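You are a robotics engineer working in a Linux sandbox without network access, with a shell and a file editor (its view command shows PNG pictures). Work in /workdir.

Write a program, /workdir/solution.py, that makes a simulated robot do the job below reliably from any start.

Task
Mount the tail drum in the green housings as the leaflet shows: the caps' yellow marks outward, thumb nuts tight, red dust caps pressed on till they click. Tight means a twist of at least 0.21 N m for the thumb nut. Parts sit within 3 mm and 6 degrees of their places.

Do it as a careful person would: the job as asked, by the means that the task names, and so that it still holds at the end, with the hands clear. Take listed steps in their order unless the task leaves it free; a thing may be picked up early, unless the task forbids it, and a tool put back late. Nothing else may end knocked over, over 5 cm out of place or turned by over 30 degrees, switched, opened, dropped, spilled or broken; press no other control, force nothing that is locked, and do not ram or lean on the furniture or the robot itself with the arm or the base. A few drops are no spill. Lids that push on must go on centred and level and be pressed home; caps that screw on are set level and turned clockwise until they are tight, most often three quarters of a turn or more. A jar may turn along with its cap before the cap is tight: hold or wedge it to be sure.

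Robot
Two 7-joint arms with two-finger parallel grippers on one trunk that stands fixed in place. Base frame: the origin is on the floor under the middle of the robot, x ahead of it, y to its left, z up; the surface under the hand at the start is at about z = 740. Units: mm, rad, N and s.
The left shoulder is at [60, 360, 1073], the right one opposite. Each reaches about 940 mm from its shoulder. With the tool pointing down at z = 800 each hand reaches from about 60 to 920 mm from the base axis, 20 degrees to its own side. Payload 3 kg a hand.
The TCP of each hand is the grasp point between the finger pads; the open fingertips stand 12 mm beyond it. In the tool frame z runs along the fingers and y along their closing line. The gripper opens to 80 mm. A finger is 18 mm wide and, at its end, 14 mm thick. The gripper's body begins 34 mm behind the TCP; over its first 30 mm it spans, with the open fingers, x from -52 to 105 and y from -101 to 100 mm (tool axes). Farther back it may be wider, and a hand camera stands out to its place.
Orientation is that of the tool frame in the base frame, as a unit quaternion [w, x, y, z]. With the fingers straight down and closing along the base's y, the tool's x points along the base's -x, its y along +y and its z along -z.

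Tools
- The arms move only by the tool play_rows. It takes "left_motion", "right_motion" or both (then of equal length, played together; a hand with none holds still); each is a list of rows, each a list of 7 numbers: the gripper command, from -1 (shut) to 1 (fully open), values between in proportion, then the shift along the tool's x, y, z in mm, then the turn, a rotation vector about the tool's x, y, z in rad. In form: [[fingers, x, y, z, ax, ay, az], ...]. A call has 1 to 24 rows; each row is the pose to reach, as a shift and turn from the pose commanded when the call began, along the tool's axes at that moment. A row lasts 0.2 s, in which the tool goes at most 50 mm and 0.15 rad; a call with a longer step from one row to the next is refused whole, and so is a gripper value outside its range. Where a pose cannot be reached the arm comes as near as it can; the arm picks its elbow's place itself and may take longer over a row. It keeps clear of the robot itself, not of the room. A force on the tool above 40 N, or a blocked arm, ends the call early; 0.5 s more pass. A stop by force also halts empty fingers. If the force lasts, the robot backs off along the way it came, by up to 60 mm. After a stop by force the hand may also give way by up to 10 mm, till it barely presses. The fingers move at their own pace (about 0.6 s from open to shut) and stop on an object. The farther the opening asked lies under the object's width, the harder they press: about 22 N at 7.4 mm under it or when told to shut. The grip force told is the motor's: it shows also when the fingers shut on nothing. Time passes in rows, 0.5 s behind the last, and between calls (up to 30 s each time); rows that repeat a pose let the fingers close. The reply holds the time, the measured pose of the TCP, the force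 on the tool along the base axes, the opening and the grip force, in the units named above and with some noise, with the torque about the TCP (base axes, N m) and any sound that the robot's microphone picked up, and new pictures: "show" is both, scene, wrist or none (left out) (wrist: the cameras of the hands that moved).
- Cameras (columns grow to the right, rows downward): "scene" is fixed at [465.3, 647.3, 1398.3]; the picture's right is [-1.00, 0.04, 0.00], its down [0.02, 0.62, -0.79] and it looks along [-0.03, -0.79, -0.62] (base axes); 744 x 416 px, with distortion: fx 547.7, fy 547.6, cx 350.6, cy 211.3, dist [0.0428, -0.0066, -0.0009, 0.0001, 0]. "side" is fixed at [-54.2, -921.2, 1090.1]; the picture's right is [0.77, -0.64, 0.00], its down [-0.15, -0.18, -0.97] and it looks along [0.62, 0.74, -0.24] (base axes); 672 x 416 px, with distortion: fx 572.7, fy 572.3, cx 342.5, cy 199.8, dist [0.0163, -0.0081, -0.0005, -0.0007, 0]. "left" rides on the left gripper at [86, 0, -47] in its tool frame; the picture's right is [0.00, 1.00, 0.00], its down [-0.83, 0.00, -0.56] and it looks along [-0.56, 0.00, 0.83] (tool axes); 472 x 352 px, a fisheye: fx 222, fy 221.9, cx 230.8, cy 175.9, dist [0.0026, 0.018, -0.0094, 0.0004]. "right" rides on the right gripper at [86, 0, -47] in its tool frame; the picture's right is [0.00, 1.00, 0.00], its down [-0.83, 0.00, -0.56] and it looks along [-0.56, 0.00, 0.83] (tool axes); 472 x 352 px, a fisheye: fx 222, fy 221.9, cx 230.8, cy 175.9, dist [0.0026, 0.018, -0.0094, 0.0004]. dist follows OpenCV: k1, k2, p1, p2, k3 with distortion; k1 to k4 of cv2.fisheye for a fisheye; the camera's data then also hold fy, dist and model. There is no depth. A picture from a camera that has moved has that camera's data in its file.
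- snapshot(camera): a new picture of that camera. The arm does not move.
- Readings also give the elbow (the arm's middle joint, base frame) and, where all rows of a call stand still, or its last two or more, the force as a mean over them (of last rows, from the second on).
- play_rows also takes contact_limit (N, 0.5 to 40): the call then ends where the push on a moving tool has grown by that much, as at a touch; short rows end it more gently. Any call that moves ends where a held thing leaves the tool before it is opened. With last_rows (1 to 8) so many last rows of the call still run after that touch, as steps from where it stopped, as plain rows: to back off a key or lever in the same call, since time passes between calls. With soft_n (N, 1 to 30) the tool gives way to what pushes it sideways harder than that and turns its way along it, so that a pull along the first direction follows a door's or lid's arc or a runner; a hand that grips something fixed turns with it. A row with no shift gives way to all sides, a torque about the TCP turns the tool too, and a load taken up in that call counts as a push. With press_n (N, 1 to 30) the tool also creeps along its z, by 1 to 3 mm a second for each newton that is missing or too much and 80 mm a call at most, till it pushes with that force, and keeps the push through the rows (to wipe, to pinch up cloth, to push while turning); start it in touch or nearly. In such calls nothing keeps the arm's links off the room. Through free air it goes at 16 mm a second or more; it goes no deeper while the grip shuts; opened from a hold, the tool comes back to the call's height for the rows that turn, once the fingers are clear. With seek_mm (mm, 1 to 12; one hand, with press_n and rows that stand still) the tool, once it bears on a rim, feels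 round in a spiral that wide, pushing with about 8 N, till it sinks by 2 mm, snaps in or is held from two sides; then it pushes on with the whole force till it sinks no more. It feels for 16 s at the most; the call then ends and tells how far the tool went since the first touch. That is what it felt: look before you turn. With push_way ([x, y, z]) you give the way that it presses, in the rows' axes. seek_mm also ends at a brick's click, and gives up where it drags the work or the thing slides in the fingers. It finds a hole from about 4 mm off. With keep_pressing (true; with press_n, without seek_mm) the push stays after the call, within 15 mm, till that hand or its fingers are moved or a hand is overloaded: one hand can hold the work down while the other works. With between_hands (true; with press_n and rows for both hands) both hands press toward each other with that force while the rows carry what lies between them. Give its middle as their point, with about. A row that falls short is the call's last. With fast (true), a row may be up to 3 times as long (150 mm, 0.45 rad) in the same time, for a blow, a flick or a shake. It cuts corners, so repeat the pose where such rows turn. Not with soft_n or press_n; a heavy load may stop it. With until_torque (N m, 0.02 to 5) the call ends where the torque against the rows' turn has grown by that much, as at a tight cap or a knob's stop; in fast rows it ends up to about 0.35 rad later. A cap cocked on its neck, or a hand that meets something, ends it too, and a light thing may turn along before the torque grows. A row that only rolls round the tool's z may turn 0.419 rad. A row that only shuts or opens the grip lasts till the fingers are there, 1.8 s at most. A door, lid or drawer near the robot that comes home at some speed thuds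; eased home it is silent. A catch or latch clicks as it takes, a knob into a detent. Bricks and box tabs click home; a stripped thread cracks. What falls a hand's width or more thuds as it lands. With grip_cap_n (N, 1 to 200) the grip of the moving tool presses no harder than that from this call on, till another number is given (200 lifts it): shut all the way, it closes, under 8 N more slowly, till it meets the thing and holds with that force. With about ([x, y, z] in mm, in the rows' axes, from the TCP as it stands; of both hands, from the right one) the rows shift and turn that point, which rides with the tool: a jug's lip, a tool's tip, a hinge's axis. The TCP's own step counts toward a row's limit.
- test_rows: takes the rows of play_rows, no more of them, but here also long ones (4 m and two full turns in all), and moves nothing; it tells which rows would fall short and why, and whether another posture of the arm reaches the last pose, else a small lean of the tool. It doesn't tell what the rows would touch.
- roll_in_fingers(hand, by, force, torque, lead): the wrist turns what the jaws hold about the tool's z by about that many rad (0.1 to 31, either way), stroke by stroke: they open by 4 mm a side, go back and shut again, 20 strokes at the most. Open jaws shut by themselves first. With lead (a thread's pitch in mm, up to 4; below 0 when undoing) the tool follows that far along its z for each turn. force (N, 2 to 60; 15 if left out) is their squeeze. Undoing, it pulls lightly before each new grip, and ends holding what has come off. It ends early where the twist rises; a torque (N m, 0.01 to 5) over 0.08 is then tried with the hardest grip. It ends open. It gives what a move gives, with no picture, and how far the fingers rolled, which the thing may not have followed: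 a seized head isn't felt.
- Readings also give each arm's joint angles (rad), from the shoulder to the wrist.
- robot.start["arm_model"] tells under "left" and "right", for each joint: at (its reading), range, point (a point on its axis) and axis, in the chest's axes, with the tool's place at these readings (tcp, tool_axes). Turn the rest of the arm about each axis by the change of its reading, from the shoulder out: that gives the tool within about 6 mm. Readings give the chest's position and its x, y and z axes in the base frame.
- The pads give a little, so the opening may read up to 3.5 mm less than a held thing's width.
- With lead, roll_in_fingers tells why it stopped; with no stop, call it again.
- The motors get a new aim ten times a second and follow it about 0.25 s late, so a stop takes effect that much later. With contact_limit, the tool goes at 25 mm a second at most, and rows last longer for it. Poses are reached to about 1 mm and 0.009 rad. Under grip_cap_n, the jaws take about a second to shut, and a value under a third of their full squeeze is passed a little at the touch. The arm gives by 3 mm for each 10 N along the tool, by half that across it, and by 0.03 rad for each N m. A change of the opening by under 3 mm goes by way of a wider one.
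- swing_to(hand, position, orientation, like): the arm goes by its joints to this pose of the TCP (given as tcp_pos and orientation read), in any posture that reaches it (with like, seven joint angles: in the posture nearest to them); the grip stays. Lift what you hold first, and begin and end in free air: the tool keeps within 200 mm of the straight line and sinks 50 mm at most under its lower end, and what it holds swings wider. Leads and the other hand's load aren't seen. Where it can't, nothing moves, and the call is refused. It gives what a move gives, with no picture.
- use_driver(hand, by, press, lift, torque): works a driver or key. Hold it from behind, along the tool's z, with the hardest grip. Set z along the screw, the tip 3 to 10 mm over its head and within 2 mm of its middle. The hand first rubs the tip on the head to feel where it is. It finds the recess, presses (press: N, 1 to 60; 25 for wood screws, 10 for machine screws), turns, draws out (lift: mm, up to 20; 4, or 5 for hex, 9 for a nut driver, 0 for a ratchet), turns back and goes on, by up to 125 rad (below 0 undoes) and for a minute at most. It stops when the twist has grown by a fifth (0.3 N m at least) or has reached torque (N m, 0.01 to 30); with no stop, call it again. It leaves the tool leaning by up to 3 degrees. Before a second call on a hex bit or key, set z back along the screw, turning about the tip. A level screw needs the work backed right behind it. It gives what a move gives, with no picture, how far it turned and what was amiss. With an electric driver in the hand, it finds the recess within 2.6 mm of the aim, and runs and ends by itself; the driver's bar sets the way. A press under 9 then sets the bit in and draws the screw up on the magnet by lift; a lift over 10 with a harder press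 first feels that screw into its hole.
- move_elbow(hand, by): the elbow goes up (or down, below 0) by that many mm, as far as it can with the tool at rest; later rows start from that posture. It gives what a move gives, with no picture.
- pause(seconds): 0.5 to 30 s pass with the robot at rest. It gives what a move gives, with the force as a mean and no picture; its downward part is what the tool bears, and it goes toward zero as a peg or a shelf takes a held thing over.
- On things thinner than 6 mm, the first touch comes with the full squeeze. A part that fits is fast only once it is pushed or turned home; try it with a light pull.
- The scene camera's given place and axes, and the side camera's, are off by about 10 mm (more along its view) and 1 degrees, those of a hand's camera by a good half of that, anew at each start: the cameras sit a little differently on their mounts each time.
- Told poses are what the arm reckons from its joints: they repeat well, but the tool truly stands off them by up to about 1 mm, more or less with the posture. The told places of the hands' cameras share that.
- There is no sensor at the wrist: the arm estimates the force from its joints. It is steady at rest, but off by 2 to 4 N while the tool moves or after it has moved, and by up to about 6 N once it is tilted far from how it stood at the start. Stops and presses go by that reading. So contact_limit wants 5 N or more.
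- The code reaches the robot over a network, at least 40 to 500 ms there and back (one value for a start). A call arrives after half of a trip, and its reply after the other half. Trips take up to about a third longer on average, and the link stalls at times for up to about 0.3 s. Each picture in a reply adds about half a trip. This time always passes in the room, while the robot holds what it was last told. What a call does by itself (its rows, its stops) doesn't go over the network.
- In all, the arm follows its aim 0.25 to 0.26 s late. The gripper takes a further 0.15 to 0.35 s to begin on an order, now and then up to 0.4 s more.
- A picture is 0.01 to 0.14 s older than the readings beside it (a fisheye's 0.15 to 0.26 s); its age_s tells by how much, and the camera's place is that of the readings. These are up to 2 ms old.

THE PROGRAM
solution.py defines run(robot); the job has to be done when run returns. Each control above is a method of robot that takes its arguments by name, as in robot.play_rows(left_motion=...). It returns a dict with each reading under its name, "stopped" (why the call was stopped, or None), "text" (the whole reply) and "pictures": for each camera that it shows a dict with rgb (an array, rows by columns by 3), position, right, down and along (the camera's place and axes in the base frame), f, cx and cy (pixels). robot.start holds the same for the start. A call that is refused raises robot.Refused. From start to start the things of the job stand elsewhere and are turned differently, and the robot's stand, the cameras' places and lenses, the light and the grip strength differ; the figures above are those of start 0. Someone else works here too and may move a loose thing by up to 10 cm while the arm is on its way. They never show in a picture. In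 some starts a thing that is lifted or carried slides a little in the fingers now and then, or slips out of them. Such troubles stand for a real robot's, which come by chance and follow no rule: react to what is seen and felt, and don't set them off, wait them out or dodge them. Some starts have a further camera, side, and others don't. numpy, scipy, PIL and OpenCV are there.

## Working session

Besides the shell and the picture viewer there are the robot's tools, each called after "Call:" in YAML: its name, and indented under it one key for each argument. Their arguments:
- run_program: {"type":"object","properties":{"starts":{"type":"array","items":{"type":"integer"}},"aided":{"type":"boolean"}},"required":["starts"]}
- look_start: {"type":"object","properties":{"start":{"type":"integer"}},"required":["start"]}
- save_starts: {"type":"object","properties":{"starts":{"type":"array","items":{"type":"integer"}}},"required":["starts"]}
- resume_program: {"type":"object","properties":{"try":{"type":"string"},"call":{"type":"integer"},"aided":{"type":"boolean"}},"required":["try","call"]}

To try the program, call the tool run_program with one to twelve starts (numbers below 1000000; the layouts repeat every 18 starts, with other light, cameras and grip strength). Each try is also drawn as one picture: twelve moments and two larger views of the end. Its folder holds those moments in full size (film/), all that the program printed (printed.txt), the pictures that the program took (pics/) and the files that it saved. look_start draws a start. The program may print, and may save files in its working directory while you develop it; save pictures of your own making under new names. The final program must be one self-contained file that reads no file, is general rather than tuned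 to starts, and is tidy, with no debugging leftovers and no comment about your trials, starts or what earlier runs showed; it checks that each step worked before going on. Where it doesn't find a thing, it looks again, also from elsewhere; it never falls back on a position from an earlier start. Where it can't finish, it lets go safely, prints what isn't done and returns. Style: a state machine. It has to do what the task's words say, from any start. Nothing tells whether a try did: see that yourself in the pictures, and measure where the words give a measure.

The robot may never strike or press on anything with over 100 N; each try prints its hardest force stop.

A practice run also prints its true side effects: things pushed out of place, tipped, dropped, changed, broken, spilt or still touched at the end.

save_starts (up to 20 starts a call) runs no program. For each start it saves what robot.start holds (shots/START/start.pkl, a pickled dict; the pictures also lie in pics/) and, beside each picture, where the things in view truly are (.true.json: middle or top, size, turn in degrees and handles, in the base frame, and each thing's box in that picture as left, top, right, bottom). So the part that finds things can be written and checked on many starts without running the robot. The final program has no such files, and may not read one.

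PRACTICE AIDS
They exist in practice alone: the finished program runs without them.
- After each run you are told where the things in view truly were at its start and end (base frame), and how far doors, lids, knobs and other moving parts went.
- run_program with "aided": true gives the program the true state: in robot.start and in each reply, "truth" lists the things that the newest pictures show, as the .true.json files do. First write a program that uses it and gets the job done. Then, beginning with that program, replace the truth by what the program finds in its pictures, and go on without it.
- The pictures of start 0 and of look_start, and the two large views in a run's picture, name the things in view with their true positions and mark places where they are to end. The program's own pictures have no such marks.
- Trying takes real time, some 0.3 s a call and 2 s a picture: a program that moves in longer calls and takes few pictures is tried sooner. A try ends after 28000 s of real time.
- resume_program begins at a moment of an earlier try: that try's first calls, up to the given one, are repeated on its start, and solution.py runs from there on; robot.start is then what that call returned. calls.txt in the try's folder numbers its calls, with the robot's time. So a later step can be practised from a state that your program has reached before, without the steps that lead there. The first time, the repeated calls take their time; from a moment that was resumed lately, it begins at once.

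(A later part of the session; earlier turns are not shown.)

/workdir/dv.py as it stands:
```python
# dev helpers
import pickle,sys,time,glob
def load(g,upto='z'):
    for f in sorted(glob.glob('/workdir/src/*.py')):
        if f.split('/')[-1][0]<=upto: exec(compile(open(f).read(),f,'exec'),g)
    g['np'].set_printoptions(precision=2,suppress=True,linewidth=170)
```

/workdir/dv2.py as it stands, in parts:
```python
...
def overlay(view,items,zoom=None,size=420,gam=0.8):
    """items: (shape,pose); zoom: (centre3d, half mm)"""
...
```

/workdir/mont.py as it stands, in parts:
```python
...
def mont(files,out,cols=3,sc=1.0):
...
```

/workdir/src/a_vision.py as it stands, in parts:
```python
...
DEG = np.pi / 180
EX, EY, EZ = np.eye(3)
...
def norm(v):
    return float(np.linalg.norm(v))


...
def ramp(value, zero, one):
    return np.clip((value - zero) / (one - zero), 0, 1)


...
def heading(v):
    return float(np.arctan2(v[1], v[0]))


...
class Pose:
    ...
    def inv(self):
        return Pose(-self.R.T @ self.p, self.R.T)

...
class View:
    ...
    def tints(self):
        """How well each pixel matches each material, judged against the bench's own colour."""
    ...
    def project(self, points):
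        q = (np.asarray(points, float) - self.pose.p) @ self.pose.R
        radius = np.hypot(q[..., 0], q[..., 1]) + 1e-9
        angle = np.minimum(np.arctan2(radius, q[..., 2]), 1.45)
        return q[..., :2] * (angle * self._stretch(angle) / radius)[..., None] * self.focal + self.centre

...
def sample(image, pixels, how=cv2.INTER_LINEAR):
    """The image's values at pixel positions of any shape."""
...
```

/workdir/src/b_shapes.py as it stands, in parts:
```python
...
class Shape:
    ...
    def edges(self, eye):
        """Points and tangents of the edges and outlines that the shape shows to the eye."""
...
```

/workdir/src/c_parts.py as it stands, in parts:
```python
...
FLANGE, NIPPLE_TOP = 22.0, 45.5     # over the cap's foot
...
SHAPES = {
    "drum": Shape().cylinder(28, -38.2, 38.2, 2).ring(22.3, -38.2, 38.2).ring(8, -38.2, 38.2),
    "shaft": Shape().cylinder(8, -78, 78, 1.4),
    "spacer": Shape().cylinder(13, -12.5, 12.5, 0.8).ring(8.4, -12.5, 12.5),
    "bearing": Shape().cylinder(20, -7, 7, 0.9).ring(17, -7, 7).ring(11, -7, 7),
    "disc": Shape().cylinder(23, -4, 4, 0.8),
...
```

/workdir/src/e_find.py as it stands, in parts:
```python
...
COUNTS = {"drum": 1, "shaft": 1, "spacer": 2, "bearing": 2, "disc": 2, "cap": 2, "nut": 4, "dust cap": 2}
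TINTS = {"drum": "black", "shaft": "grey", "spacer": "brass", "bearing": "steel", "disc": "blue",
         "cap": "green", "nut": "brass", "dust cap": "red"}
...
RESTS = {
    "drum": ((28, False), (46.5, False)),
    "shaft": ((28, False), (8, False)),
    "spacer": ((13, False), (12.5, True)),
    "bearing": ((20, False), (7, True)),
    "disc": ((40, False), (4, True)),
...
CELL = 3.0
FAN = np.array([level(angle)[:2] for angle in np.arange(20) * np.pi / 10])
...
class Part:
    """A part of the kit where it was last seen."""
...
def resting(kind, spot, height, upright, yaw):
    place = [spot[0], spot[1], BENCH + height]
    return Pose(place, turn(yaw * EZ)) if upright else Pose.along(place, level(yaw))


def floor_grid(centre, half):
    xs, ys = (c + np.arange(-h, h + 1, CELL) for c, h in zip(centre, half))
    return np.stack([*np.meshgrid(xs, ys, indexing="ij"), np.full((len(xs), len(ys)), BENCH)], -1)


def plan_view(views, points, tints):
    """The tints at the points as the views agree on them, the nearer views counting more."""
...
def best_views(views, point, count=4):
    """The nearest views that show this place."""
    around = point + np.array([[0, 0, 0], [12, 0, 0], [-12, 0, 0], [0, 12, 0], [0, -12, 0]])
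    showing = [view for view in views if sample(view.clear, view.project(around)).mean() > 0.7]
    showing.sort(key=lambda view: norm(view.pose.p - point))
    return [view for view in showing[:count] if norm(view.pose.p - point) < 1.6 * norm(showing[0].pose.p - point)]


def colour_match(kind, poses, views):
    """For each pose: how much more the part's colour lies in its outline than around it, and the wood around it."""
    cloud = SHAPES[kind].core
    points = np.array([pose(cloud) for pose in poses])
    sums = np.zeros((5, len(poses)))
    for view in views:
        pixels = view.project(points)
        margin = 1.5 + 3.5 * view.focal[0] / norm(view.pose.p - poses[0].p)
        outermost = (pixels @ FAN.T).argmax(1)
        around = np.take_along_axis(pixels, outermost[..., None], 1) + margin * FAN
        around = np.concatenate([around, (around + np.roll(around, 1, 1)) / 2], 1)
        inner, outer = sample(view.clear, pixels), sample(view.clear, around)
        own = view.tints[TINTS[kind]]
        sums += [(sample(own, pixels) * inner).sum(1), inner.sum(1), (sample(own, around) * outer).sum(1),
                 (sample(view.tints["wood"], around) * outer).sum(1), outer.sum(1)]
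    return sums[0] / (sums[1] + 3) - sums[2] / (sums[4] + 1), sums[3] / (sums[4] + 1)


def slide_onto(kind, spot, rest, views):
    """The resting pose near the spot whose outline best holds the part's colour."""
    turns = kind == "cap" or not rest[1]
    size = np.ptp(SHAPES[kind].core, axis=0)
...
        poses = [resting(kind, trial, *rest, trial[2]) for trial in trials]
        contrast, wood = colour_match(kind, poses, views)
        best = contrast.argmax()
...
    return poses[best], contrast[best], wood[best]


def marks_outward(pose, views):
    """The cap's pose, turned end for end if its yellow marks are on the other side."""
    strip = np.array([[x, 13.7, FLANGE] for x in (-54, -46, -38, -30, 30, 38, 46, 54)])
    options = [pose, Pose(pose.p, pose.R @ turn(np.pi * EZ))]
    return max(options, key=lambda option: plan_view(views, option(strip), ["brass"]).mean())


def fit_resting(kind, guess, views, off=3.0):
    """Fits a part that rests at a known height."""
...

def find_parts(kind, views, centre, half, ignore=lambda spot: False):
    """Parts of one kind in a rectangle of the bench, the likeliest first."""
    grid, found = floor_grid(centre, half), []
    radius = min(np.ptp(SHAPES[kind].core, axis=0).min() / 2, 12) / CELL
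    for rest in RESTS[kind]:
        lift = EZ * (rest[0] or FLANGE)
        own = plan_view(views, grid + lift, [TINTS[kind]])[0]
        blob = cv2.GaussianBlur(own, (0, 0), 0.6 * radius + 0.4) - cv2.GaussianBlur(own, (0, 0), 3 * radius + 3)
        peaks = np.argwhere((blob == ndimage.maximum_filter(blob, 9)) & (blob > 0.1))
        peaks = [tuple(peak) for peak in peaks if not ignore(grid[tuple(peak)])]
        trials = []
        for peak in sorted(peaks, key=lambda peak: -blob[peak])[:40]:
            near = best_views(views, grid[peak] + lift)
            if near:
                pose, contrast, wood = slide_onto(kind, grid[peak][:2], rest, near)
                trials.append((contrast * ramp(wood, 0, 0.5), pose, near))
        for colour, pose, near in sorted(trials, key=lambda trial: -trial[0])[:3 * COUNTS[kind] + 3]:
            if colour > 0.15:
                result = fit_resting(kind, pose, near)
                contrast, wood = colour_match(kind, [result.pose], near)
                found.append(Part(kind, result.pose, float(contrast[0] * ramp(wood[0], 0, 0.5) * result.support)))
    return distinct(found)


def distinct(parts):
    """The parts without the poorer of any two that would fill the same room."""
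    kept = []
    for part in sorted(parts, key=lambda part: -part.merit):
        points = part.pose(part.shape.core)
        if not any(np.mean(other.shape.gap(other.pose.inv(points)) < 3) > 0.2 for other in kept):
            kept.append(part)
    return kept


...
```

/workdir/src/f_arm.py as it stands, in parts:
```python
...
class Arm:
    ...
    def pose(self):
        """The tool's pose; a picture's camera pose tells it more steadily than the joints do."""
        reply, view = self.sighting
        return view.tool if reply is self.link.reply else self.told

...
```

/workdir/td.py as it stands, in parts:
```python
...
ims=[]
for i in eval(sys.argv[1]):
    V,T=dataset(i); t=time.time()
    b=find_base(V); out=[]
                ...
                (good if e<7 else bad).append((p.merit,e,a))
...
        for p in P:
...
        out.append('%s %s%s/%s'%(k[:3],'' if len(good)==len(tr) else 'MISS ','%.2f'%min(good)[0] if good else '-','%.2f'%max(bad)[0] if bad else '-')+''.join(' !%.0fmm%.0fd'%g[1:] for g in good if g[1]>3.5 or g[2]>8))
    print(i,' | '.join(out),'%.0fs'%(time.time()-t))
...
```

```bash
cd /workdir && python - <<'EOF'
s=open('/workdir/src/e_find.py').read()
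old=s[s.index("def slide_onto"):s.index("def marks_outward")]
new='''def slide_onto(kind, spot, rest, views):
    """The resting pose near the spot whose outline best holds the part's colour."""
    turns = kind == "cap" or not rest[1]
    size = np.ptp(SHAPES[kind].core, axis=0)
    stride = np.array([size[0 if rest[1] else 2] / 5, size[1] / 5]).clip(2)
    state, swing = np.array([*spot, 0.0]), 7.5 * DEG
    for stage in range(7):
        yaws = ((0, -1, 1) if stage else range(24)) if turns else (0,)
        moves = np.array(list(itertools.product((0, -1, 1), (0, -1, 1) if stage else (0,), yaws)), float)
        angle, (along, across) = state[2] + moves[:, 2] * swing, (moves[:, :2] * stride).T
        trials = np.column_stack([state[0] + along * np.cos(angle) - across * np.sin(angle),
                                  state[1] + along * np.sin(angle) + across * np.cos(angle), angle])
        poses = [resting(kind, trial, *rest, trial[2]) for trial in trials]
        contrast, wood = colour_match(kind, poses, views)
        best = contrast.argmax()
        state, stride, swing = trials[best], stride * 0.65, swing * 0.65
    return poses[best], contrast[best], wood[best]


'''
s=s.replace(old,new)
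open('/workdir/src/e_find.py','w').write(s)
s=open('/workdir/td.py').read()
s=s.replace("for i in eval","ims=[]\nfor i in eval")
s=s.replace("        out.append(","""        def im(pose,txt):
            v=(best_views(V,pose.p) or V)[0]; m=overlay(v,[(SHAPES[k],pose)],(pose.p,95 if k in('shaft','cap') else 45),200); cv2.putText(m,'%d %s %s'%(i,k,txt),(2,12),0,.42,(0,255,255)); ims.append(m)
        for q in tr:
            if not any(p.kind==k and norm(q.p-p.pose.p)<7 for p in P): im(q,'missed')
        for p in P:
            if p.kind==k and min(norm(q.p-p.pose.p) for q in tr)>7 and p.merit>0.8*(min(good)[0] if good else .3): im(p.pose,'false %.2f'%p.merit)
            elif p.kind==k and min(norm(q.p-p.pose.p) for q in tr)<7 and p.merit<.25: im(p.pose,'weak %.2f'%p.merit)
        out.append(""")
s=s.replace("print(i,b.pose.p[:2].round(),'%.0f %.2f'%(heading(b.pose.R[:,0])/DEG,b.support),","print(i,")
s+="pickle.dump(ims,open(sys.argv[2],'wb'))\n"
open('/workdir/td.py','w').write(s)
EOF
cat > td.sh <<'EOF'
export OMP_NUM_THREADS=1 OPENBLAS_NUM_THREADS=1; (python td.py "range(9)" v/o1.pkl > v/o1.txt 2>&1 &  python td.py "range(9,18)" v/o2.pkl > v/o2.txt 2>&1; wait); cat v/o1.txt v/o2.txt
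python -c "
import pickle;from mont import mont
I=pickle.load(open('v/o1.pkl','rb'))+pickle.load(open('v/o2.pkl','rb'));print(len(I));mont(I[:45],'v/a.png',9)"
EOF
bash td.sh | tail -1
```

```text
72
```

View /workdir/v/a.png

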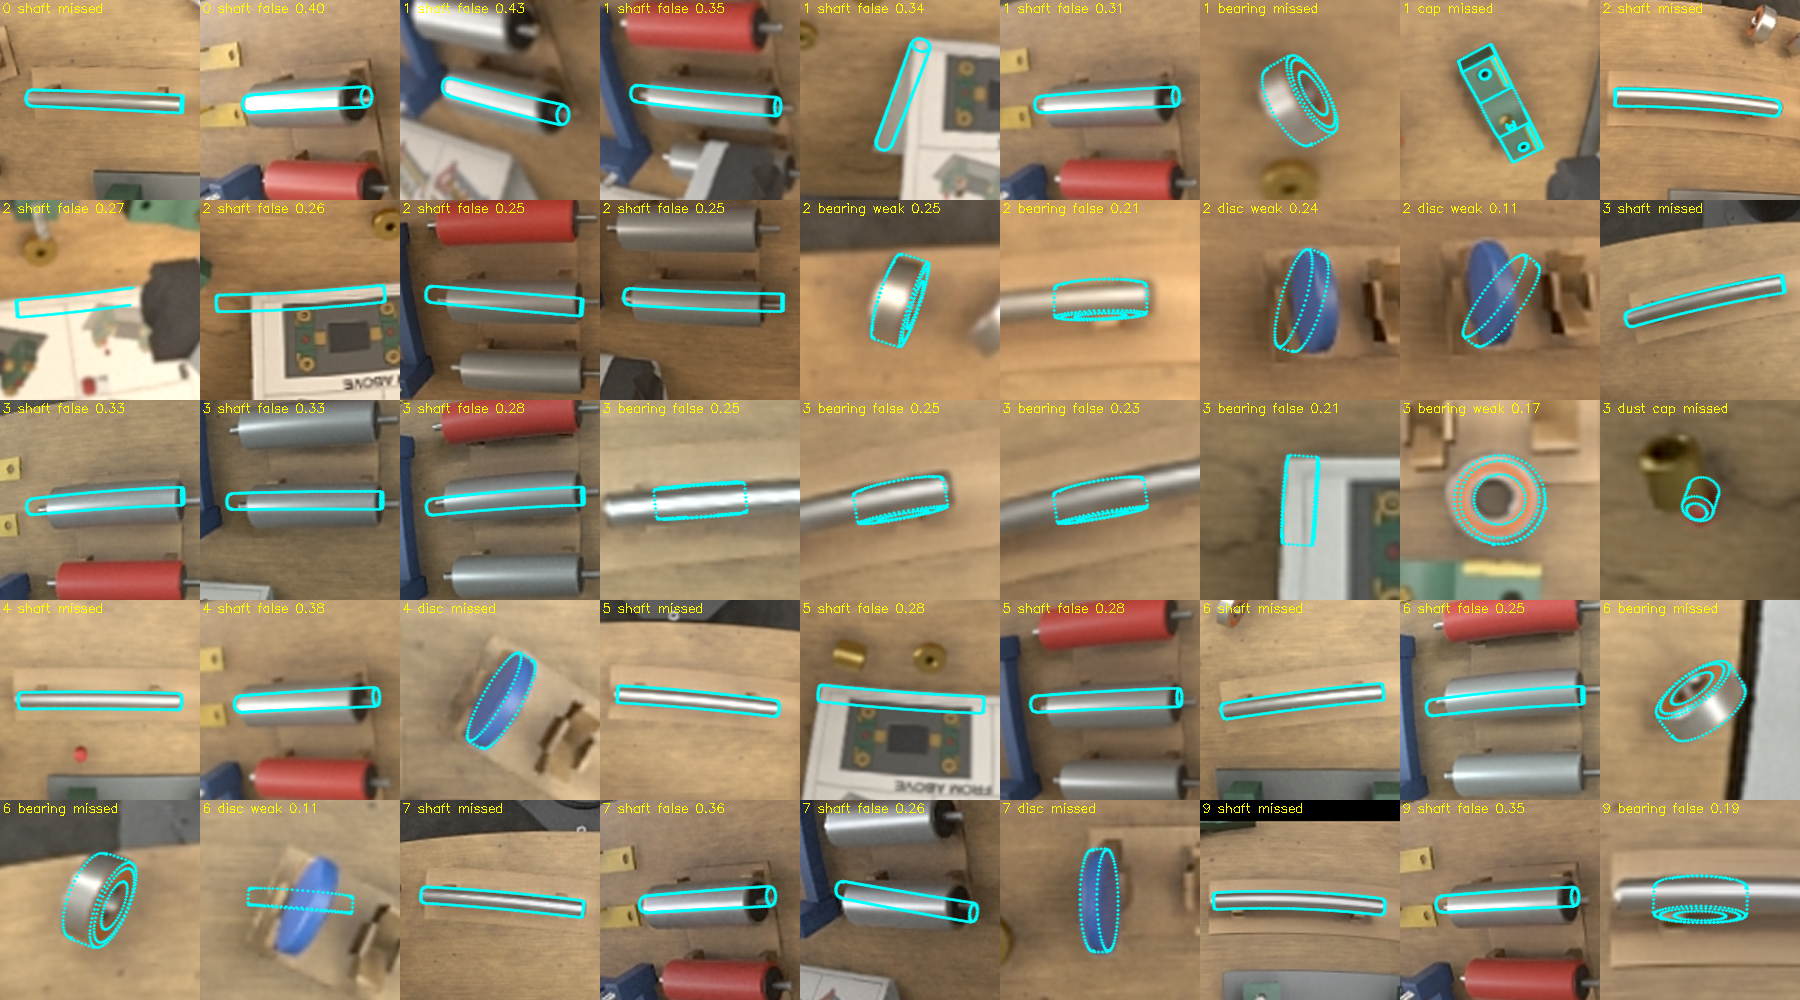

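```bash
cd /workdir && python - <<'EOF'
s=open('/workdir/src/e_find.py').read()
old=s[s.index("def colour_match"):s.index("def marks_outward")]
new='''def outline(pixels, margin):
    """Evenly spread points on the convex outline of each set of pixels, moved out by the margin."""
    corners = np.take_along_axis(pixels, (pixels @ FAN.T).argmax(1)[..., None], 1) + margin * FAN
    corners = np.concatenate([corners, corners[:, :1]], 1)
    run = np.linalg.norm(np.diff(corners, axis=1, prepend=corners[:, :1]), axis=-1).cumsum(1)
    lanes = 2 * np.arange(len(pixels))[:, None]
    known, wanted = (run / run[:, -1:] + lanes).ravel(), np.arange(0.5, 40) / 40 + lanes
    return np.stack([np.interp(wanted, known, corners[..., k].ravel()) for k in (0, 1)], -1)


def colour_match(kind, poses, views):
    """For each pose: how much more of the part's colour lies in its outline than round it, and the wood round it."""
    points = np.array([pose(SHAPES[kind].core) for pose in poses])
    sums = np.zeros((5, len(poses)))
    for view in views:
        pixels = view.project(points)
        around = outline(pixels, 1.5 + 3 * view.focal[0] / norm(view.pose.p - poses[0].p))
        inner, outer = sample(view.clear, pixels), sample(view.clear, around)
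        own = view.tints[TINTS[kind]]
        sums += [(sample(own, pixels) * inner).sum(1), inner.sum(1), (sample(own, around) * outer).sum(1),
                 (sample(view.tints["wood"], around) * outer).sum(1), outer.sum(1)]
    return sums[0] / (sums[1] + 3) - sums[2] / (sums[4] + 1), sums[3] / (sums[4] + 1)


def has_yaw(kind, upright):
    return kind == "cap" or not upright


def footprint_peaks(kind, rest, grid, views):
    """Places and yaws at which the part's footprint matches its colour in the plan view, the best first."""
    own = plan_view(views, grid + EZ * (rest[0] or FLANGE), [TINTS[kind]])[0]
    shape = SHAPES[kind]
    reach = CELL * (np.abs(shape.core).max() // CELL + 6)
    window = floor_grid((0, 0), (reach, reach)) + EZ * (rest[0] or FLANGE - 3)
    yaws, scores = np.arange(0, 180, 7.5) * DEG if has_yaw(kind, rest[1]) else [0.0], []
    for yaw in yaws:
        gap = shape.gap(resting(kind, (0, 0), *rest, yaw).inv(window))
        inner, outer = ramp(gap, 1.5, -1.5), ramp(gap, 2, 5) * ramp(gap, 14, 11)
        scores.append(cv2.filter2D(own, -1, (inner / inner.sum() - outer / outer.sum()).astype(np.float32)))
    score, turned = np.max(scores, 0), np.argmax(scores, 0)
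    peaks = map(tuple, np.argwhere((score == ndimage.maximum_filter(score, 9)) & (score > 0.12)))
    return [(grid[peak], yaws[turned[peak]]) for peak in sorted(peaks, key=lambda peak: -score[peak])]


def slide_onto(kind, rest, spot, yaw, views):
    """The resting pose near this spot and yaw whose outline best holds the part's colour."""
    yaws = (0, -1, 1) if has_yaw(kind, rest[1]) else (0,)
    moves = np.array(list(itertools.product((0, -1, 1), (0, -1, 1), yaws))) * [3, 3, 8 * DEG]
    state = np.array([spot[0], spot[1], yaw])
    for share in (1, 0.7, 0.5, 0.3):
        trials = state + moves * share
        poses = [resting(kind, trial, *rest, trial[2]) for trial in trials]
        contrast, wood = colour_match(kind, poses, views)
        best = contrast.argmax()
        state = trials[best]
    return poses[best], contrast[best] * ramp(wood[best], 0, 0.6)


'''
s=s.replace(old,new)
old=s[s.index("def find_parts"):s.index("def distinct")]
new='''def appraise(kind, guess, views, off=3.0):
    """The part as fitted near the guess, with a merit from its colour and its edges."""
    result = fit_resting(kind, guess, views, off)
    contrast, wood = colour_match(kind, [result.pose], views)
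    return Part(kind, result.pose, float(np.sqrt(max(contrast[0], 0) * ramp(wood[0], 0, 0.6)) * result.support))


def find_parts(kind, views, centre, half, ignore=lambda spot: False):
    """Parts of one kind in a rectangle of the bench, the likeliest first."""
    grid, found = floor_grid(centre, half), []
    for rest in RESTS[kind]:
        trials = []
        for spot, yaw in [peak for peak in footprint_peaks(kind, rest, grid, views) if not ignore(peak[0])][:24]:
            near = best_views(views, spot + EZ * rest[0])
            if near:
                trials.append((*slide_onto(kind, rest, spot, yaw, near), yaw, near))
        for pose, colour, yaw, near in sorted(trials, key=lambda trial: -trial[1])[:2 * COUNTS[kind] + 4]:
            if colour > 0.1:
                guesses = [pose]
                if kind in ("spacer", "bearing") and not rest[1]:
                    guesses += [slide_onto(kind, rest, pose.p, yaw + k * 36 * DEG, near)[0] for k in range(1, 5)]
                found += [appraise(kind, guess, near) for guess in guesses]
    return distinct(found)


'''
s=s.replace(old,new)
open('/workdir/src/e_find.py','w').write(s)
EOF
sed -i 's/p.merit<.25/p.merit<.3/' td.py; bash td.sh
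```

```text
0 dru 0.58/0.15 | sha 0.57/0.36 | spa 0.52/- | bea 0.45/0.23 | dis 0.59/0.12 | cap 0.50/- | nut 0.50/0.10 | dus 0.52/- 8s
1 dru 0.72/0.18 | sha 0.47/0.40 | spa 0.52/- | bea 0.46/0.19 | dis 0.66/0.10 | cap 0.49/- | nut 0.39/- !4mm0d !4mm0d | dus 0.56/- 8s
2 dru 0.48/0.14 !4mm0d | sha 0.60/0.36 | spa 0.53/- | bea 0.39/0.32 | dis 0.62/0.12 | cap 0.37/- | nut 0.41/0.14 | dus 0.58/0.12 9s
3 dru 0.69/0.11 | sha 0.45/0.28 | spa 0.53/- !5mm6d | bea 0.27/0.16 !5mm0d | dis 0.67/0.14 | cap 0.62/- | nut 0.54/- | dus MISS 0.64/0.10 8s
4 dru 0.63/0.11 | sha 0.55/0.42 | spa 0.54/- | bea 0.43/0.20 | dis 0.65/- | cap 0.57/- | nut 0.47/- | dus 0.58/- 9s
5 dru 0.71/0.11 | sha 0.54/0.38 | spa 0.50/- | bea 0.44/0.19 | dis 0.62/0.10 | cap 0.24/- !6mm0d | nut 0.59/- | dus 0.62/0.12 9s
6 dru 0.60/0.12 | sha 0.41/0.33 | spa 0.47/- !4mm0d | bea 0.35/0.26 | dis 0.48/0.16 | cap 0.50/- | nut 0.44/- | dus 0.47/0.11 8s
7 dru 0.62/0.12 | sha 0.68/0.35 | spa 0.57/- | bea 0.45/0.20 | dis 0.62/0.10 | cap 0.52/- | nut 0.62/- | dus 0.61/- 8s
8 dru 0.61/0.11 | sha 0.46/0.40 | spa 0.48/- | bea 0.47/0.29 | dis 0.60/0.13 | cap 0.55/- | nut 0.57/- | dus 0.58/- !4mm0d 8s
9 dru 0.66/0.10 | sha 0.51/0.32 | spa 0.44/- | bea 0.46/0.21 | dis 0.62/0.14 | cap 0.54/- | nut 0.54/- | dus 0.57/- 8s
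10 dru 0.69/0.09 | sha 0.44/0.37 | spa 0.49/- | bea 0.39/0.16 | dis 0.60/0.09 | cap 0.50/- | nut 0.48/- | dus 0.53/0.05 9s
11 dru 0.58/0.11 | sha 0.57/0.35 | spa 0.40/- | bea 0.39/0.23 | dis 0.60/0.12 | cap 0.60/- | nut 0.52/- | dus 0.41/- 8s
12 dru 0.69/0.11 | sha 0.52/0.43 | spa 0.51/- | bea 0.42/0.15 !4mm2d | dis 0.68/0.14 | cap 0.60/- | nut 0.55/- !4mm0d | dus 0.62/- 8s
13 dru 0.65/0.11 | sha 0.48/0.40 | spa 0.51/- | bea 0.38/0.30 | dis 0.60/0.11 | cap 0.55/- | nut 0.47/- !4mm0d !4mm0d | dus 0.62/0.09 8s
14 dru 0.48/0.10 | sha 0.56/0.35 | spa 0.40/- | bea 0.39/0.18 | dis 0.62/0.12 | cap 0.50/- | nut 0.50/- | dus 0.49/- 8s
15 dru 0.66/0.11 | sha 0.55/0.41 | spa 0.55/- | bea 0.39/0.28 | dis 0.59/0.14 | cap 0.54/- | nut 0.47/- | dus 0.53/0.11 8s
16 dru 0.65/0.14 | sha 0.55/0.43 | spa 0.50/- | bea 0.46/0.22 | dis 0.61/0.15 | cap 0.51/- | nut 0.59/- | dus 0.63/0.09 8s
17 dru 0.62/0.12 | sha 0.51/0.38 | spa 0.53/- | bea 0.49/0.25 | dis 0.70/0.12 | cap 0.48/- | nut 0.60/0.14 | dus 0.65/0.10 8s
10
```

```bash
cd /workdir; ls; wc -l src/*.py hook.py exp0.py exp1.py; cat src/a_vision.py
```

```text
ba0.py
base0.py
build.py
cal1.py
dv.py
dv2.py
exp0.py
exp1.py
exp2.py
hook.py
lay.py
lay2.py
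m1.py
m2.py
m3.py
m4.py
m5.py
m6.py
m7.py
mont.py
pics
runs
sh.py
shots
showlog.py
solution.py
src
start0
td.py
td.sh
v
vis0.py
  194 src/a_vision.py
  179 src/b_shapes.py
   71 src/c_parts.py
   88 src/d_calib.py
  192 src/e_find.py
  148 src/f_arm.py
   28 hook.py
   31 exp0.py
   49 exp1.py
  980 total
"""Mounts the conveyor tail drum in its housings with two arms and the hand cameras."""
import itertools
from dataclasses import dataclass, field
from functools import cached_property

import cv2
import numpy as np
from scipy import ndimage
from scipy.optimize import least_squares
from scipy.spatial.transform import Rotation

DEG = np.pi / 180
EX, EY, EZ = np.eye(3)
HANDS = ("left", "right")
BENCH = 740.0


# ---------------------------------------------------------------- geometry

def unit(v):
    v = np.asarray(v, float)
    return v / (np.linalg.norm(v, axis=-1, keepdims=True) + 1e-12)


def norm(v):
    return float(np.linalg.norm(v))


def turn(rotvec):
    return cv2.Rodrigues(np.asarray(rotvec, float))[0]


def rotvec_of(matrix):
    return Rotation.from_matrix(matrix).as_rotvec()


def ramp(value, zero, one):
    return np.clip((value - zero) / (one - zero), 0, 1)


def wrap(angle):
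    return (angle + np.pi) % (2 * np.pi) - np.pi


def heading(v):
    return float(np.arctan2(v[1], v[0]))


def level(angle):
    return np.array([np.cos(angle), np.sin(angle), 0.0])


def turn_between(a, b):
    """The smallest rotation that takes direction a to direction b."""
    axis = np.cross(a, b)
    return turn(unit(axis) * np.arctan2(norm(axis), np.dot(a, b)))


class Pose:
    """A rigid placement: rotation R and position p."""

    def __init__(self, p=(0, 0, 0), R=np.eye(3)):
        self.p, self.R = np.array(p, float), np.array(R, float)

    def __matmul__(self, other):
        return Pose(self.p + self.R @ other.p, self.R @ other.R)

    def __call__(self, points):
        return np.asarray(points, float) @ self.R.T + self.p

    @property
    def inv(self):
        return Pose(-self.R.T @ self.p, self.R.T)

    @property
    def axis(self):
        return self.R[:, 2]

    def shifted(self, by):
        return Pose(self.p + by, self.R)

    def nudged(self, step):
        """Shifted by step[:3] and turned by step[3:] about its own origin (outer axes)."""
        return Pose(self.p + step[:3], turn(step[3:]) @ self.R)

    @staticmethod
    def along(p, axis):
        """The pose with its z along the axis and its x level."""
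        z = unit(axis)
        x = unit(np.cross(EZ, z)) if abs(z[2]) < 0.99 else unit(np.cross(EY, z))
        return Pose(p, np.column_stack([x, np.cross(z, x), z]))


# ---------------------------------------------------------------- pictures

class View:
    """A fisheye picture of a hand camera, with the poses of the camera and of its tool."""

    def __init__(self, picture):
        self.rgb = np.asarray(picture["rgb"], np.float32)
        u, _, vt = np.linalg.svd(np.array([picture[k] for k in ("right", "down", "along")]).T)
        self.told = self.pose = Pose(picture["position"], u @ vt)
        self.focal = np.array([picture["f"], picture["fy"]])
        self.centre = np.array([picture["cx"], picture["cy"]])
        self.dist = np.array(picture["dist"], float)
        self.tool = None
        self.screens = []

    @cached_property
    def opponent(self):
        """Brightness and two colour differences, in which edges are sought."""
        mix = np.array([[0.3, 0.5, 0.2], [1.5, -1.5, 0], [0.6, 0.6, -1.2]], np.float32)
        return cv2.GaussianBlur(self.rgb, (0, 0), 0.6) @ mix.T

    @cached_property
    def tints(self):
        """How well each pixel matches each material, judged against the bench's own colour."""
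        log = np.log(cv2.GaussianBlur(self.rgb, (0, 0), 0.7) + 6)
        tone = np.stack([log[..., 0] - log[..., 1], log[..., 1] - log[..., 2], log[..., 1]], -1)
        wood = np.array([0.24, 0.39, 4.84], np.float32)
        for width in (0.14, 0.08):
            near = (np.abs(tone - wood) < [width, 1.4 * width, 1]).all(-1)
            if near.mean() > 0.03:
                wood = np.median(tone[near], 0)
        red, yellow, light = np.moveaxis(tone - wood, -1, 0)
        grey = ramp(np.hypot(red + 0.2, yellow + 0.33), 0.24, 0.13)
        glare = ramp(self.rgb[..., :2].min(-1), 225, 245)
        return {
            "wood": ramp(np.hypot(red, 0.7 * (yellow - 0.02)), 0.17, 0.09),
            "brass": np.maximum(ramp(yellow - 1.3 * red, 0.1, 0.24) * ramp(red, -0.3, -0.2), 0.8 * glare),
            "grey": grey,
            "black": grey * ramp(light, -0.15, -0.45),
            "steel": np.maximum(grey, ramp(red, 0.1, 0.2) * ramp(red - yellow, 0.55, 0.35) * ramp(yellow - 1.3 * red, 0.1, 0)),
            "green": ramp(red, -0.27, -0.38) * ramp(yellow, -0.55, -0.42),
            "blue": ramp(yellow, -0.45, -0.62) * ramp(red, -0.18, -0.3),
            "red": ramp(red, 0.25, 0.45) * ramp(red - yellow, 0.3, 0.5),
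        }

    def shows(self, points):
        """Which points are in the picture and not behind the hand."""
        flat = points.reshape(-1, 3)
        shown = self.inside(self.project(flat))
        for shape, place in self.screens:
            shown[shown] = ~shape.blocks(place.inv(self.pose.p), place.inv(flat[shown]), shrink=-0.8)
        return shown.reshape(points.shape[:-1])

    @cached_property
    def clear(self):
        """A map that is 1 where the picture shows the room and not the hand."""
        rows, columns = self.rgb.shape[:2]
        pixels = np.stack(np.meshgrid(np.arange(0.5, columns, 2), np.arange(0.5, rows, 2)), -1)
        return cv2.resize(self.shows(self.pose(self.rays(pixels) * 200)).astype(np.float32), (columns, rows))

    def _stretch(self, angle):
        a, k = angle * angle, self.dist
        return 1 + a * (k[0] + a * (k[1] + a * (k[2] + a * k[3])))

    def project(self, points):
        q = (np.asarray(points, float) - self.pose.p) @ self.pose.R
        radius = np.hypot(q[..., 0], q[..., 1]) + 1e-9
        angle = np.minimum(np.arctan2(radius, q[..., 2]), 1.45)
        return q[..., :2] * (angle * self._stretch(angle) / radius)[..., None] * self.focal + self.centre

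    def rays(self, pixels):
        """Unit rays in the camera's own axes."""
        m = (np.asarray(pixels, float) - self.centre) / self.focal
        radius = np.linalg.norm(m, axis=-1) + 1e-12
        angle = radius
        for _ in range(5):
            angle = radius / self._stretch(angle)
        return np.concatenate([m * (np.sin(angle) / radius)[..., None], np.cos(angle)[..., None]], -1)

    def inside(self, pixels, margin=3):
        rows, columns = self.rgb.shape[:2]
        u, v = pixels[..., 0], pixels[..., 1]
        return ((u > margin) & (u < columns - 1 - margin) & (v > margin) & (v < rows - 1 - margin)
                & (np.hypot(u - self.centre[0], v - self.centre[1]) < 1.03 * self.focal[0] - margin))


def sample(image, pixels, how=cv2.INTER_LINEAR):
    """The image's values at pixel positions of any shape."""
    shape = pixels.shape[:-1]
    flat = pixels.reshape(-1, 2).astype(np.float32)
    width = 256
    padded = np.zeros((-(-max(len(flat), 1) // width) * width, 2), np.float32)
    padded[:len(flat)] = flat
    values = cv2.remap(image, padded.reshape(-1, width, 2), None, how, borderMode=cv2.BORDER_REPLICATE)
    return values.reshape(-1, *image.shape[2:])[:len(flat)].reshape(*shape, *image.shape[2:])


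def on_plane(camera, rays, height):
    """Where rays (in the camera's axes) meet the level plane at this height."""
    way = rays @ camera.R.T
    return camera.p + way * ((height - camera.p[2]) / np.minimum(way[..., 2], -1e-3))[..., None]
```

```bash
cd /workdir; cat src/b_shapes.py src/c_parts.py
```

```text
# ---------------------------------------------------------------- shapes

class Shape:
    """A thing's sharp edges and the boxes and upright cylinders that fill it, in its own axes."""

    def __init__(self):
        self.points, self.tangents = np.zeros((0, 3)), np.zeros((0, 3))
        self.barrels, self.solids = [], []

    def _add(self, points, tangents):
        self.points = np.vstack([self.points, points])
        self.tangents = np.vstack([self.tangents, np.broadcast_to(tangents, points.shape)])
        return self

    def line(self, *corners):
        for a, b in zip(np.array(corners[:-1], float), np.array(corners[1:], float)):
            count = max(1, round(norm(b - a) / 2))
            self._add(a + np.outer((np.arange(count) + 0.5) / count, b - a), unit(b - a))
        return self

    def arc(self, centre, radius, u=EX, v=EY, start=0.0, end=2 * np.pi):
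        count = max(6, round((end - start) * np.sqrt(radius) * 2.2))
        angle = start + (end - start) * (np.arange(count)[:, None] + 0.5) / count
        return self._add(np.array(centre) + radius * (np.cos(angle) * u + np.sin(angle) * v),
                         np.cos(angle) * v - np.sin(angle) * u)

    def box(self, low, high):
        low, high = np.array(low, float), np.array(high, float)
        self.solids.append((False, (low + high) / 2, np.abs(high - low) / 2))
        return self

    def cylinder(self, radius, low, high, chamfer=0.0, at=(0, 0), rims=(0, 1)):
        self.barrels.append((np.array([*at, 0.0]), radius, low + chamfer + 0.5, high - chamfer - 0.5))
        self.solids.append((True, np.array([*at, (low + high) / 2]),
                            np.array([radius - chamfer / 2] * 2 + [(high - low - chamfer) / 2])))
        for rim in rims:
            self.arc([*at, (low + chamfer / 2, high - chamfer / 2)[rim]], radius - chamfer / 2)
        return self

    def ring(self, radius, *heights):
        for height in heights:
            self.arc([0, 0, height], radius)
        return self

    def blocks(self, eye, points, shrink=0.35):
        """Which points are hidden from the eye by this shape."""
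        hidden = np.zeros(len(points), bool)
        way = points - eye
        way = np.where(np.abs(way) < 1e-9, 1e-9, way)
        for is_round, centre, half in self.solids:
            origin, half = eye - centre, half - shrink
            near, far = (-half * np.sign(way) - origin) / way, (half * np.sign(way) - origin) / way
            if is_round:
                a, b = (way[:, :2] ** 2).sum(1), way[:, :2] @ origin[:2]
                square = b * b - a * (origin[:2] @ origin[:2] - half[0] ** 2)
                root = np.sqrt(np.maximum(square, 0))
                near[:, 0], far[:, 0] = (-b - root) / a, (-b + root) / a
            hidden |= np.maximum(near.max(1), 0) < np.minimum(far.min(1), 1)
        return hidden

    def edges(self, eye):
        """Points and tangents of the edges and outlines that the shape shows to the eye."""
        points, tangents = [self.points], [self.tangents]
        for at, radius, low, high in self.barrels:
            distance = norm((eye - at)[:2])
            if distance > radius * 1.05:
                heights = np.linspace(low, high, max(3, round((high - low) / 1.5)))
                for side in (-1, 1):
                    foot = at + radius * level(heading(eye - at) + side * np.arccos(radius / distance))
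                    points.append(foot + np.outer(heights, EZ))
                    tangents.append(np.tile(EZ, (len(heights), 1)))
        points, tangents = np.vstack(points), np.vstack(tangents)
        shown = ~self.blocks(eye, points)
        return points[shown], tangents[shown]

    @cached_property
    def cloud(self):
        """Points that fill the shape, about 4 mm apart."""
        clouds = []
        for is_round, centre, half in self.solids:
            steps = [np.linspace(-h, h, int(h / 2) + 2) for h in half]
            grid = np.stack(np.meshgrid(*steps), -1).reshape(-1, 3)
            if is_round:
                grid[:, :2] *= (half[0] / np.maximum(np.hypot(grid[:, 0], grid[:, 1]), half[0]))[:, None]
            clouds.append(grid + centre)
        return np.vstack(clouds)

    @cached_property
    def core(self):
        """Some sixty points spread through the shape, a little inside its skin."""
        cloud = self.cloud
        picked, distance = [], np.linalg.norm(cloud - cloud.mean(0), axis=1)
        for _ in range(60):
            picked.append(cloud[distance.argmax()])
            distance = np.minimum(distance, np.linalg.norm(cloud - picked[-1], axis=1))
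        return picked - 1.2 * unit(picked - cloud.mean(0))

    def gap(self, points):
        """Each point's distance from the shape, below zero inside it."""
        gaps = []
        for is_round, centre, half in self.solids:
            over = np.abs(points - centre) - half
            if is_round:
                over = np.stack([np.linalg.norm((points - centre)[..., :2], axis=-1) - half[0], over[..., 2]], -1)
            gaps.append(np.linalg.norm(np.maximum(over, 0), axis=-1) + np.minimum(over.max(-1), 0))
        return np.min(gaps, 0)


def shown_edges(shape, pose, view, screens=()):
    """The shape's edges in the base frame that are in the picture and behind no screen."""
    points, tangents = shape.edges(pose.inv(view.pose.p))
    points, tangents = pose(points), tangents @ pose.R.T
    shown = view.shows(points)
    for other, place in screens:
        shown &= ~other.blocks(place.inv(view.pose.p), place.inv(points), shrink=-0.8)
    return points[shown], tangents[shown]


def seek_edges(view, points, tangents, reach):
    """For each point: the image normal, the offset along it of the best edge nearby, its strength."""
    pixels = view.project(points)
    along = unit(view.project(points + 0.2 * tangents) - pixels)
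    normal = along[:, ::-1] * [-1, 1]
    offsets = np.arange(-reach - 1, reach + 1.01, 0.5)
    spots = pixels[:, None] + offsets[:, None] * normal[:, None]
    profile = sum(sample(view.opponent, spots + k * along[:, None]) for k in (-1, 0, 1)) / 3
    slope = np.linalg.norm(profile[:, 2:] - profile[:, :-2], axis=-1)
    inner = slope[:, 1:-1]
    strength = inner / (profile[:, 2:-2, 0] + 60)
    peak = (inner >= slope[:, :-2]) & (inner > slope[:, 2:])
    merit = peak * np.tanh(strength / 0.12) * np.exp(-0.5 * (offsets[2:-2] / (0.6 * reach)) ** 2)
    rows, best = np.arange(len(points)), merit.argmax(1)
    before, top, after = (slope[rows, best + k] for k in range(3))
    fine = 0.25 * (after - before) / np.maximum(2 * top - before - after, 1e-3)
    return normal, offsets[2:-2][best] + np.clip(fine, -0.3, 0.3), strength[rows, best] * peak[rows, best]


@dataclass
class Fit:
    """A fitted pose; support is the share of the expected edges that lie where they should."""
    pose: Pose
    support: float
    count: int


def fit(shape, guess, views, spread, axes=np.eye(3), screens=(), reaches=(5, 4, 3, 2, 1.5, 1.5)):
    """Moves the shape onto the edges in the pictures.

    spread holds how far the guess may be off along (mm) and about (degrees) the given axes.
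    """
    frame = np.kron(np.eye(2), axes)
    prior = frame @ np.diag(1 / (np.array(spread, float) * np.repeat([1, DEG], 3)) ** 2) @ frame.T
    pose, support, count = guess, 0.0, 0
    for reach in reaches:
        slopes, offsets, trusts = [], [], []
        for view in views:
            points, tangents = shown_edges(shape, pose, view, screens)
            if len(points) < 8:
                continue
            normal, offset, strength = seek_edges(view, points, tangents, reach)
            pixels = view.project(points)
            pull = np.stack([((view.project(points + 0.1 * e) - pixels) * normal).sum(1) for e in np.eye(3)], 1) * 10
            slopes.append(np.hstack([pull, np.cross(points - pose.p, pull)]))
            offsets.append(offset)
            trusts.append(np.tanh(strength / 0.06) ** 2)
        if not slopes:
            return Fit(guess, 0.0, 0)
        slope, offset, trust = np.vstack(slopes), np.concatenate(offsets), np.concatenate(trusts)
        count = len(offset)
        moved = np.concatenate([pose.p - guess.p, rotvec_of(pose.R @ guess.R.T)])
        step = np.zeros(6)
        for _ in range(4):
            weight = trust / (1 + ((offset - slope @ step) / (0.35 * reach)) ** 2) ** 2 * 4 / max(1, count / 60)
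            step = np.linalg.solve(slope.T * weight @ slope + prior, slope.T * weight @ offset - prior @ moved)
        support = float(np.mean(trust * np.exp(-0.5 * ((offset - slope @ step) / 0.8) ** 2)))
        pose = pose.nudged(step)
    return Fit(pose, support, count)


# ---------------------------------------------------------------- the parts of the kit

AXIS_HEIGHT = 44.0                  # of the drum's axis and the housings' tops, over the bench
HOUSING_Y, STUD_X, STUD_TOP = 75.8, 46.0, 37.5
GROOVE_Y = 83.3
FLANGE, NIPPLE_TOP = 22.0, 45.5     # over the cap's foot


def base_shape():
    """The plate with both housings; the origin is the middle of the drum's axis, which is y."""
    shape, floor = Shape(), -38.0
    inner, outer = HOUSING_Y - 16, HOUSING_Y + 16
    shape.box([-70, -115, -AXIS_HEIGHT], [70, 115, floor])
    shape.line(*[[70 * a, 115 * b, floor] for a, b in ((1, 1), (1, -1), (-1, -1), (-1, 1), (1, 1))])
    outline = ((58, inner), (13.7, inner), (13.7, 64), (20.2, 64), (20.2, 79), (23.2, 79), (23.2, 87.6),
               (20.2, 87.6), (20.2, outer), (58, outer), (58, inner))
    for b in (-1, 1):
        shape.box([-58, b * inner, floor], [58, b * outer, -23.2])
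        for radius, y in ((13.7, inner), (13.7, 64), (20.2, 79), (20.2, 87.6), (20.2, outer)):
            shape.arc([0, b * y, 0], radius, EX, -EZ, 0, np.pi)
        for y in (inner, outer):
            shape.line([-58, b * y, 0], [-58, b * y, floor], [58, b * y, floor], [58, b * y, 0])
        for a in (-1, 1):
            shape.box([a * 20.2, b * inner, floor], [a * 58, b * outer, 0])
            shape.line(*[[a * x, b * y, 0] for x, y in outline])
            shape.line([a * 58, b * inner, floor], [a * 58, b * outer, floor])
            shape.cylinder(4, 0, STUD_TOP, 0.8, at=(a * STUD_X, b * HOUSING_Y), rims=(1,))
    return shape


def cap_shape():
    """A housing cap; the origin is the middle of its foot, the yellow marks are on its +y side."""
    shape, hump = Shape(), 31.0
    start = np.arcsin(FLANGE / hump)
    waist = hump * np.cos(start)
    for a in (-1, 1):
        shape.box([a * 20, -16, 0], [a * 58, 16, FLANGE]).arc([a * STUD_X, 0, FLANGE], 4.55)
        shape.line(*[[a * x, y, FLANGE] for x, y in ((waist, -16), (58, -16), (58, 16), (waist, 16), (waist, -16))])
        shape.line([a * 21, -16, 0], [a * 58, -16, 0], [a * 58, 16, 0], [a * 21, 16, 0])
        shape.line([a * 58, 11.5, FLANGE], [a * 25, 11.5, FLANGE], [a * 25, 16, FLANGE])
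        shape.arc([0, a * 16, 0], hump, EX, EZ, start, np.pi - start)
        for y in (-16, 16):
            shape.line([a * 58, y, 0], [a * 58, y, FLANGE])
    shape.box([-21, -16, 14], [21, 16, 22.5]).box([-13, -16, 20], [13, 16, 28.5])
    return shape.cylinder(3.1, 36, NIPPLE_TOP, 1, rims=(1,))


def hand_shape(opening):
    """The gripper in its tool's axes."""
    shape, gap = Shape(), opening / 2
    for side in (-1, 1):
        for thick, near, far, low, high in ((9, 0, 14, -10, 12), (9, 3, 19, -17, -9), (10, 8, 26, -25, -16),
                                            (12, 14, 32, -36, -24)):
            shape.box([-thick, side * (gap + near), low], [thick, side * (gap + far), high])
    return shape.box([-33, -101, -34], [33, 101, -110]).box([-52, -35, -34], [33, 35, -110])


CAMERA_BODY = Shape().box([30, -32, -34], [105, 32, -85])
BASE = base_shape()
SHAPES = {
    "drum": Shape().cylinder(28, -38.2, 38.2, 2).ring(22.3, -38.2, 38.2).ring(8, -38.2, 38.2),
    "shaft": Shape().cylinder(8, -78, 78, 1.4),
    "spacer": Shape().cylinder(13, -12.5, 12.5, 0.8).ring(8.4, -12.5, 12.5),
    "bearing": Shape().cylinder(20, -7, 7, 0.9).ring(17, -7, 7).ring(11, -7, 7),
    "disc": Shape().cylinder(23, -4, 4, 0.8),
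    "cap": cap_shape(),
    "nut": Shape().cylinder(13.9, -2.8, 7.5, 0.6).ring(4.4, 7.5).cylinder(8, -7.5, -2.8, rims=(0,)),
    "dust cap": Shape().cylinder(6.9, -8, 6).cylinder(4.5, 6, 8, rims=(1,)),
}
```

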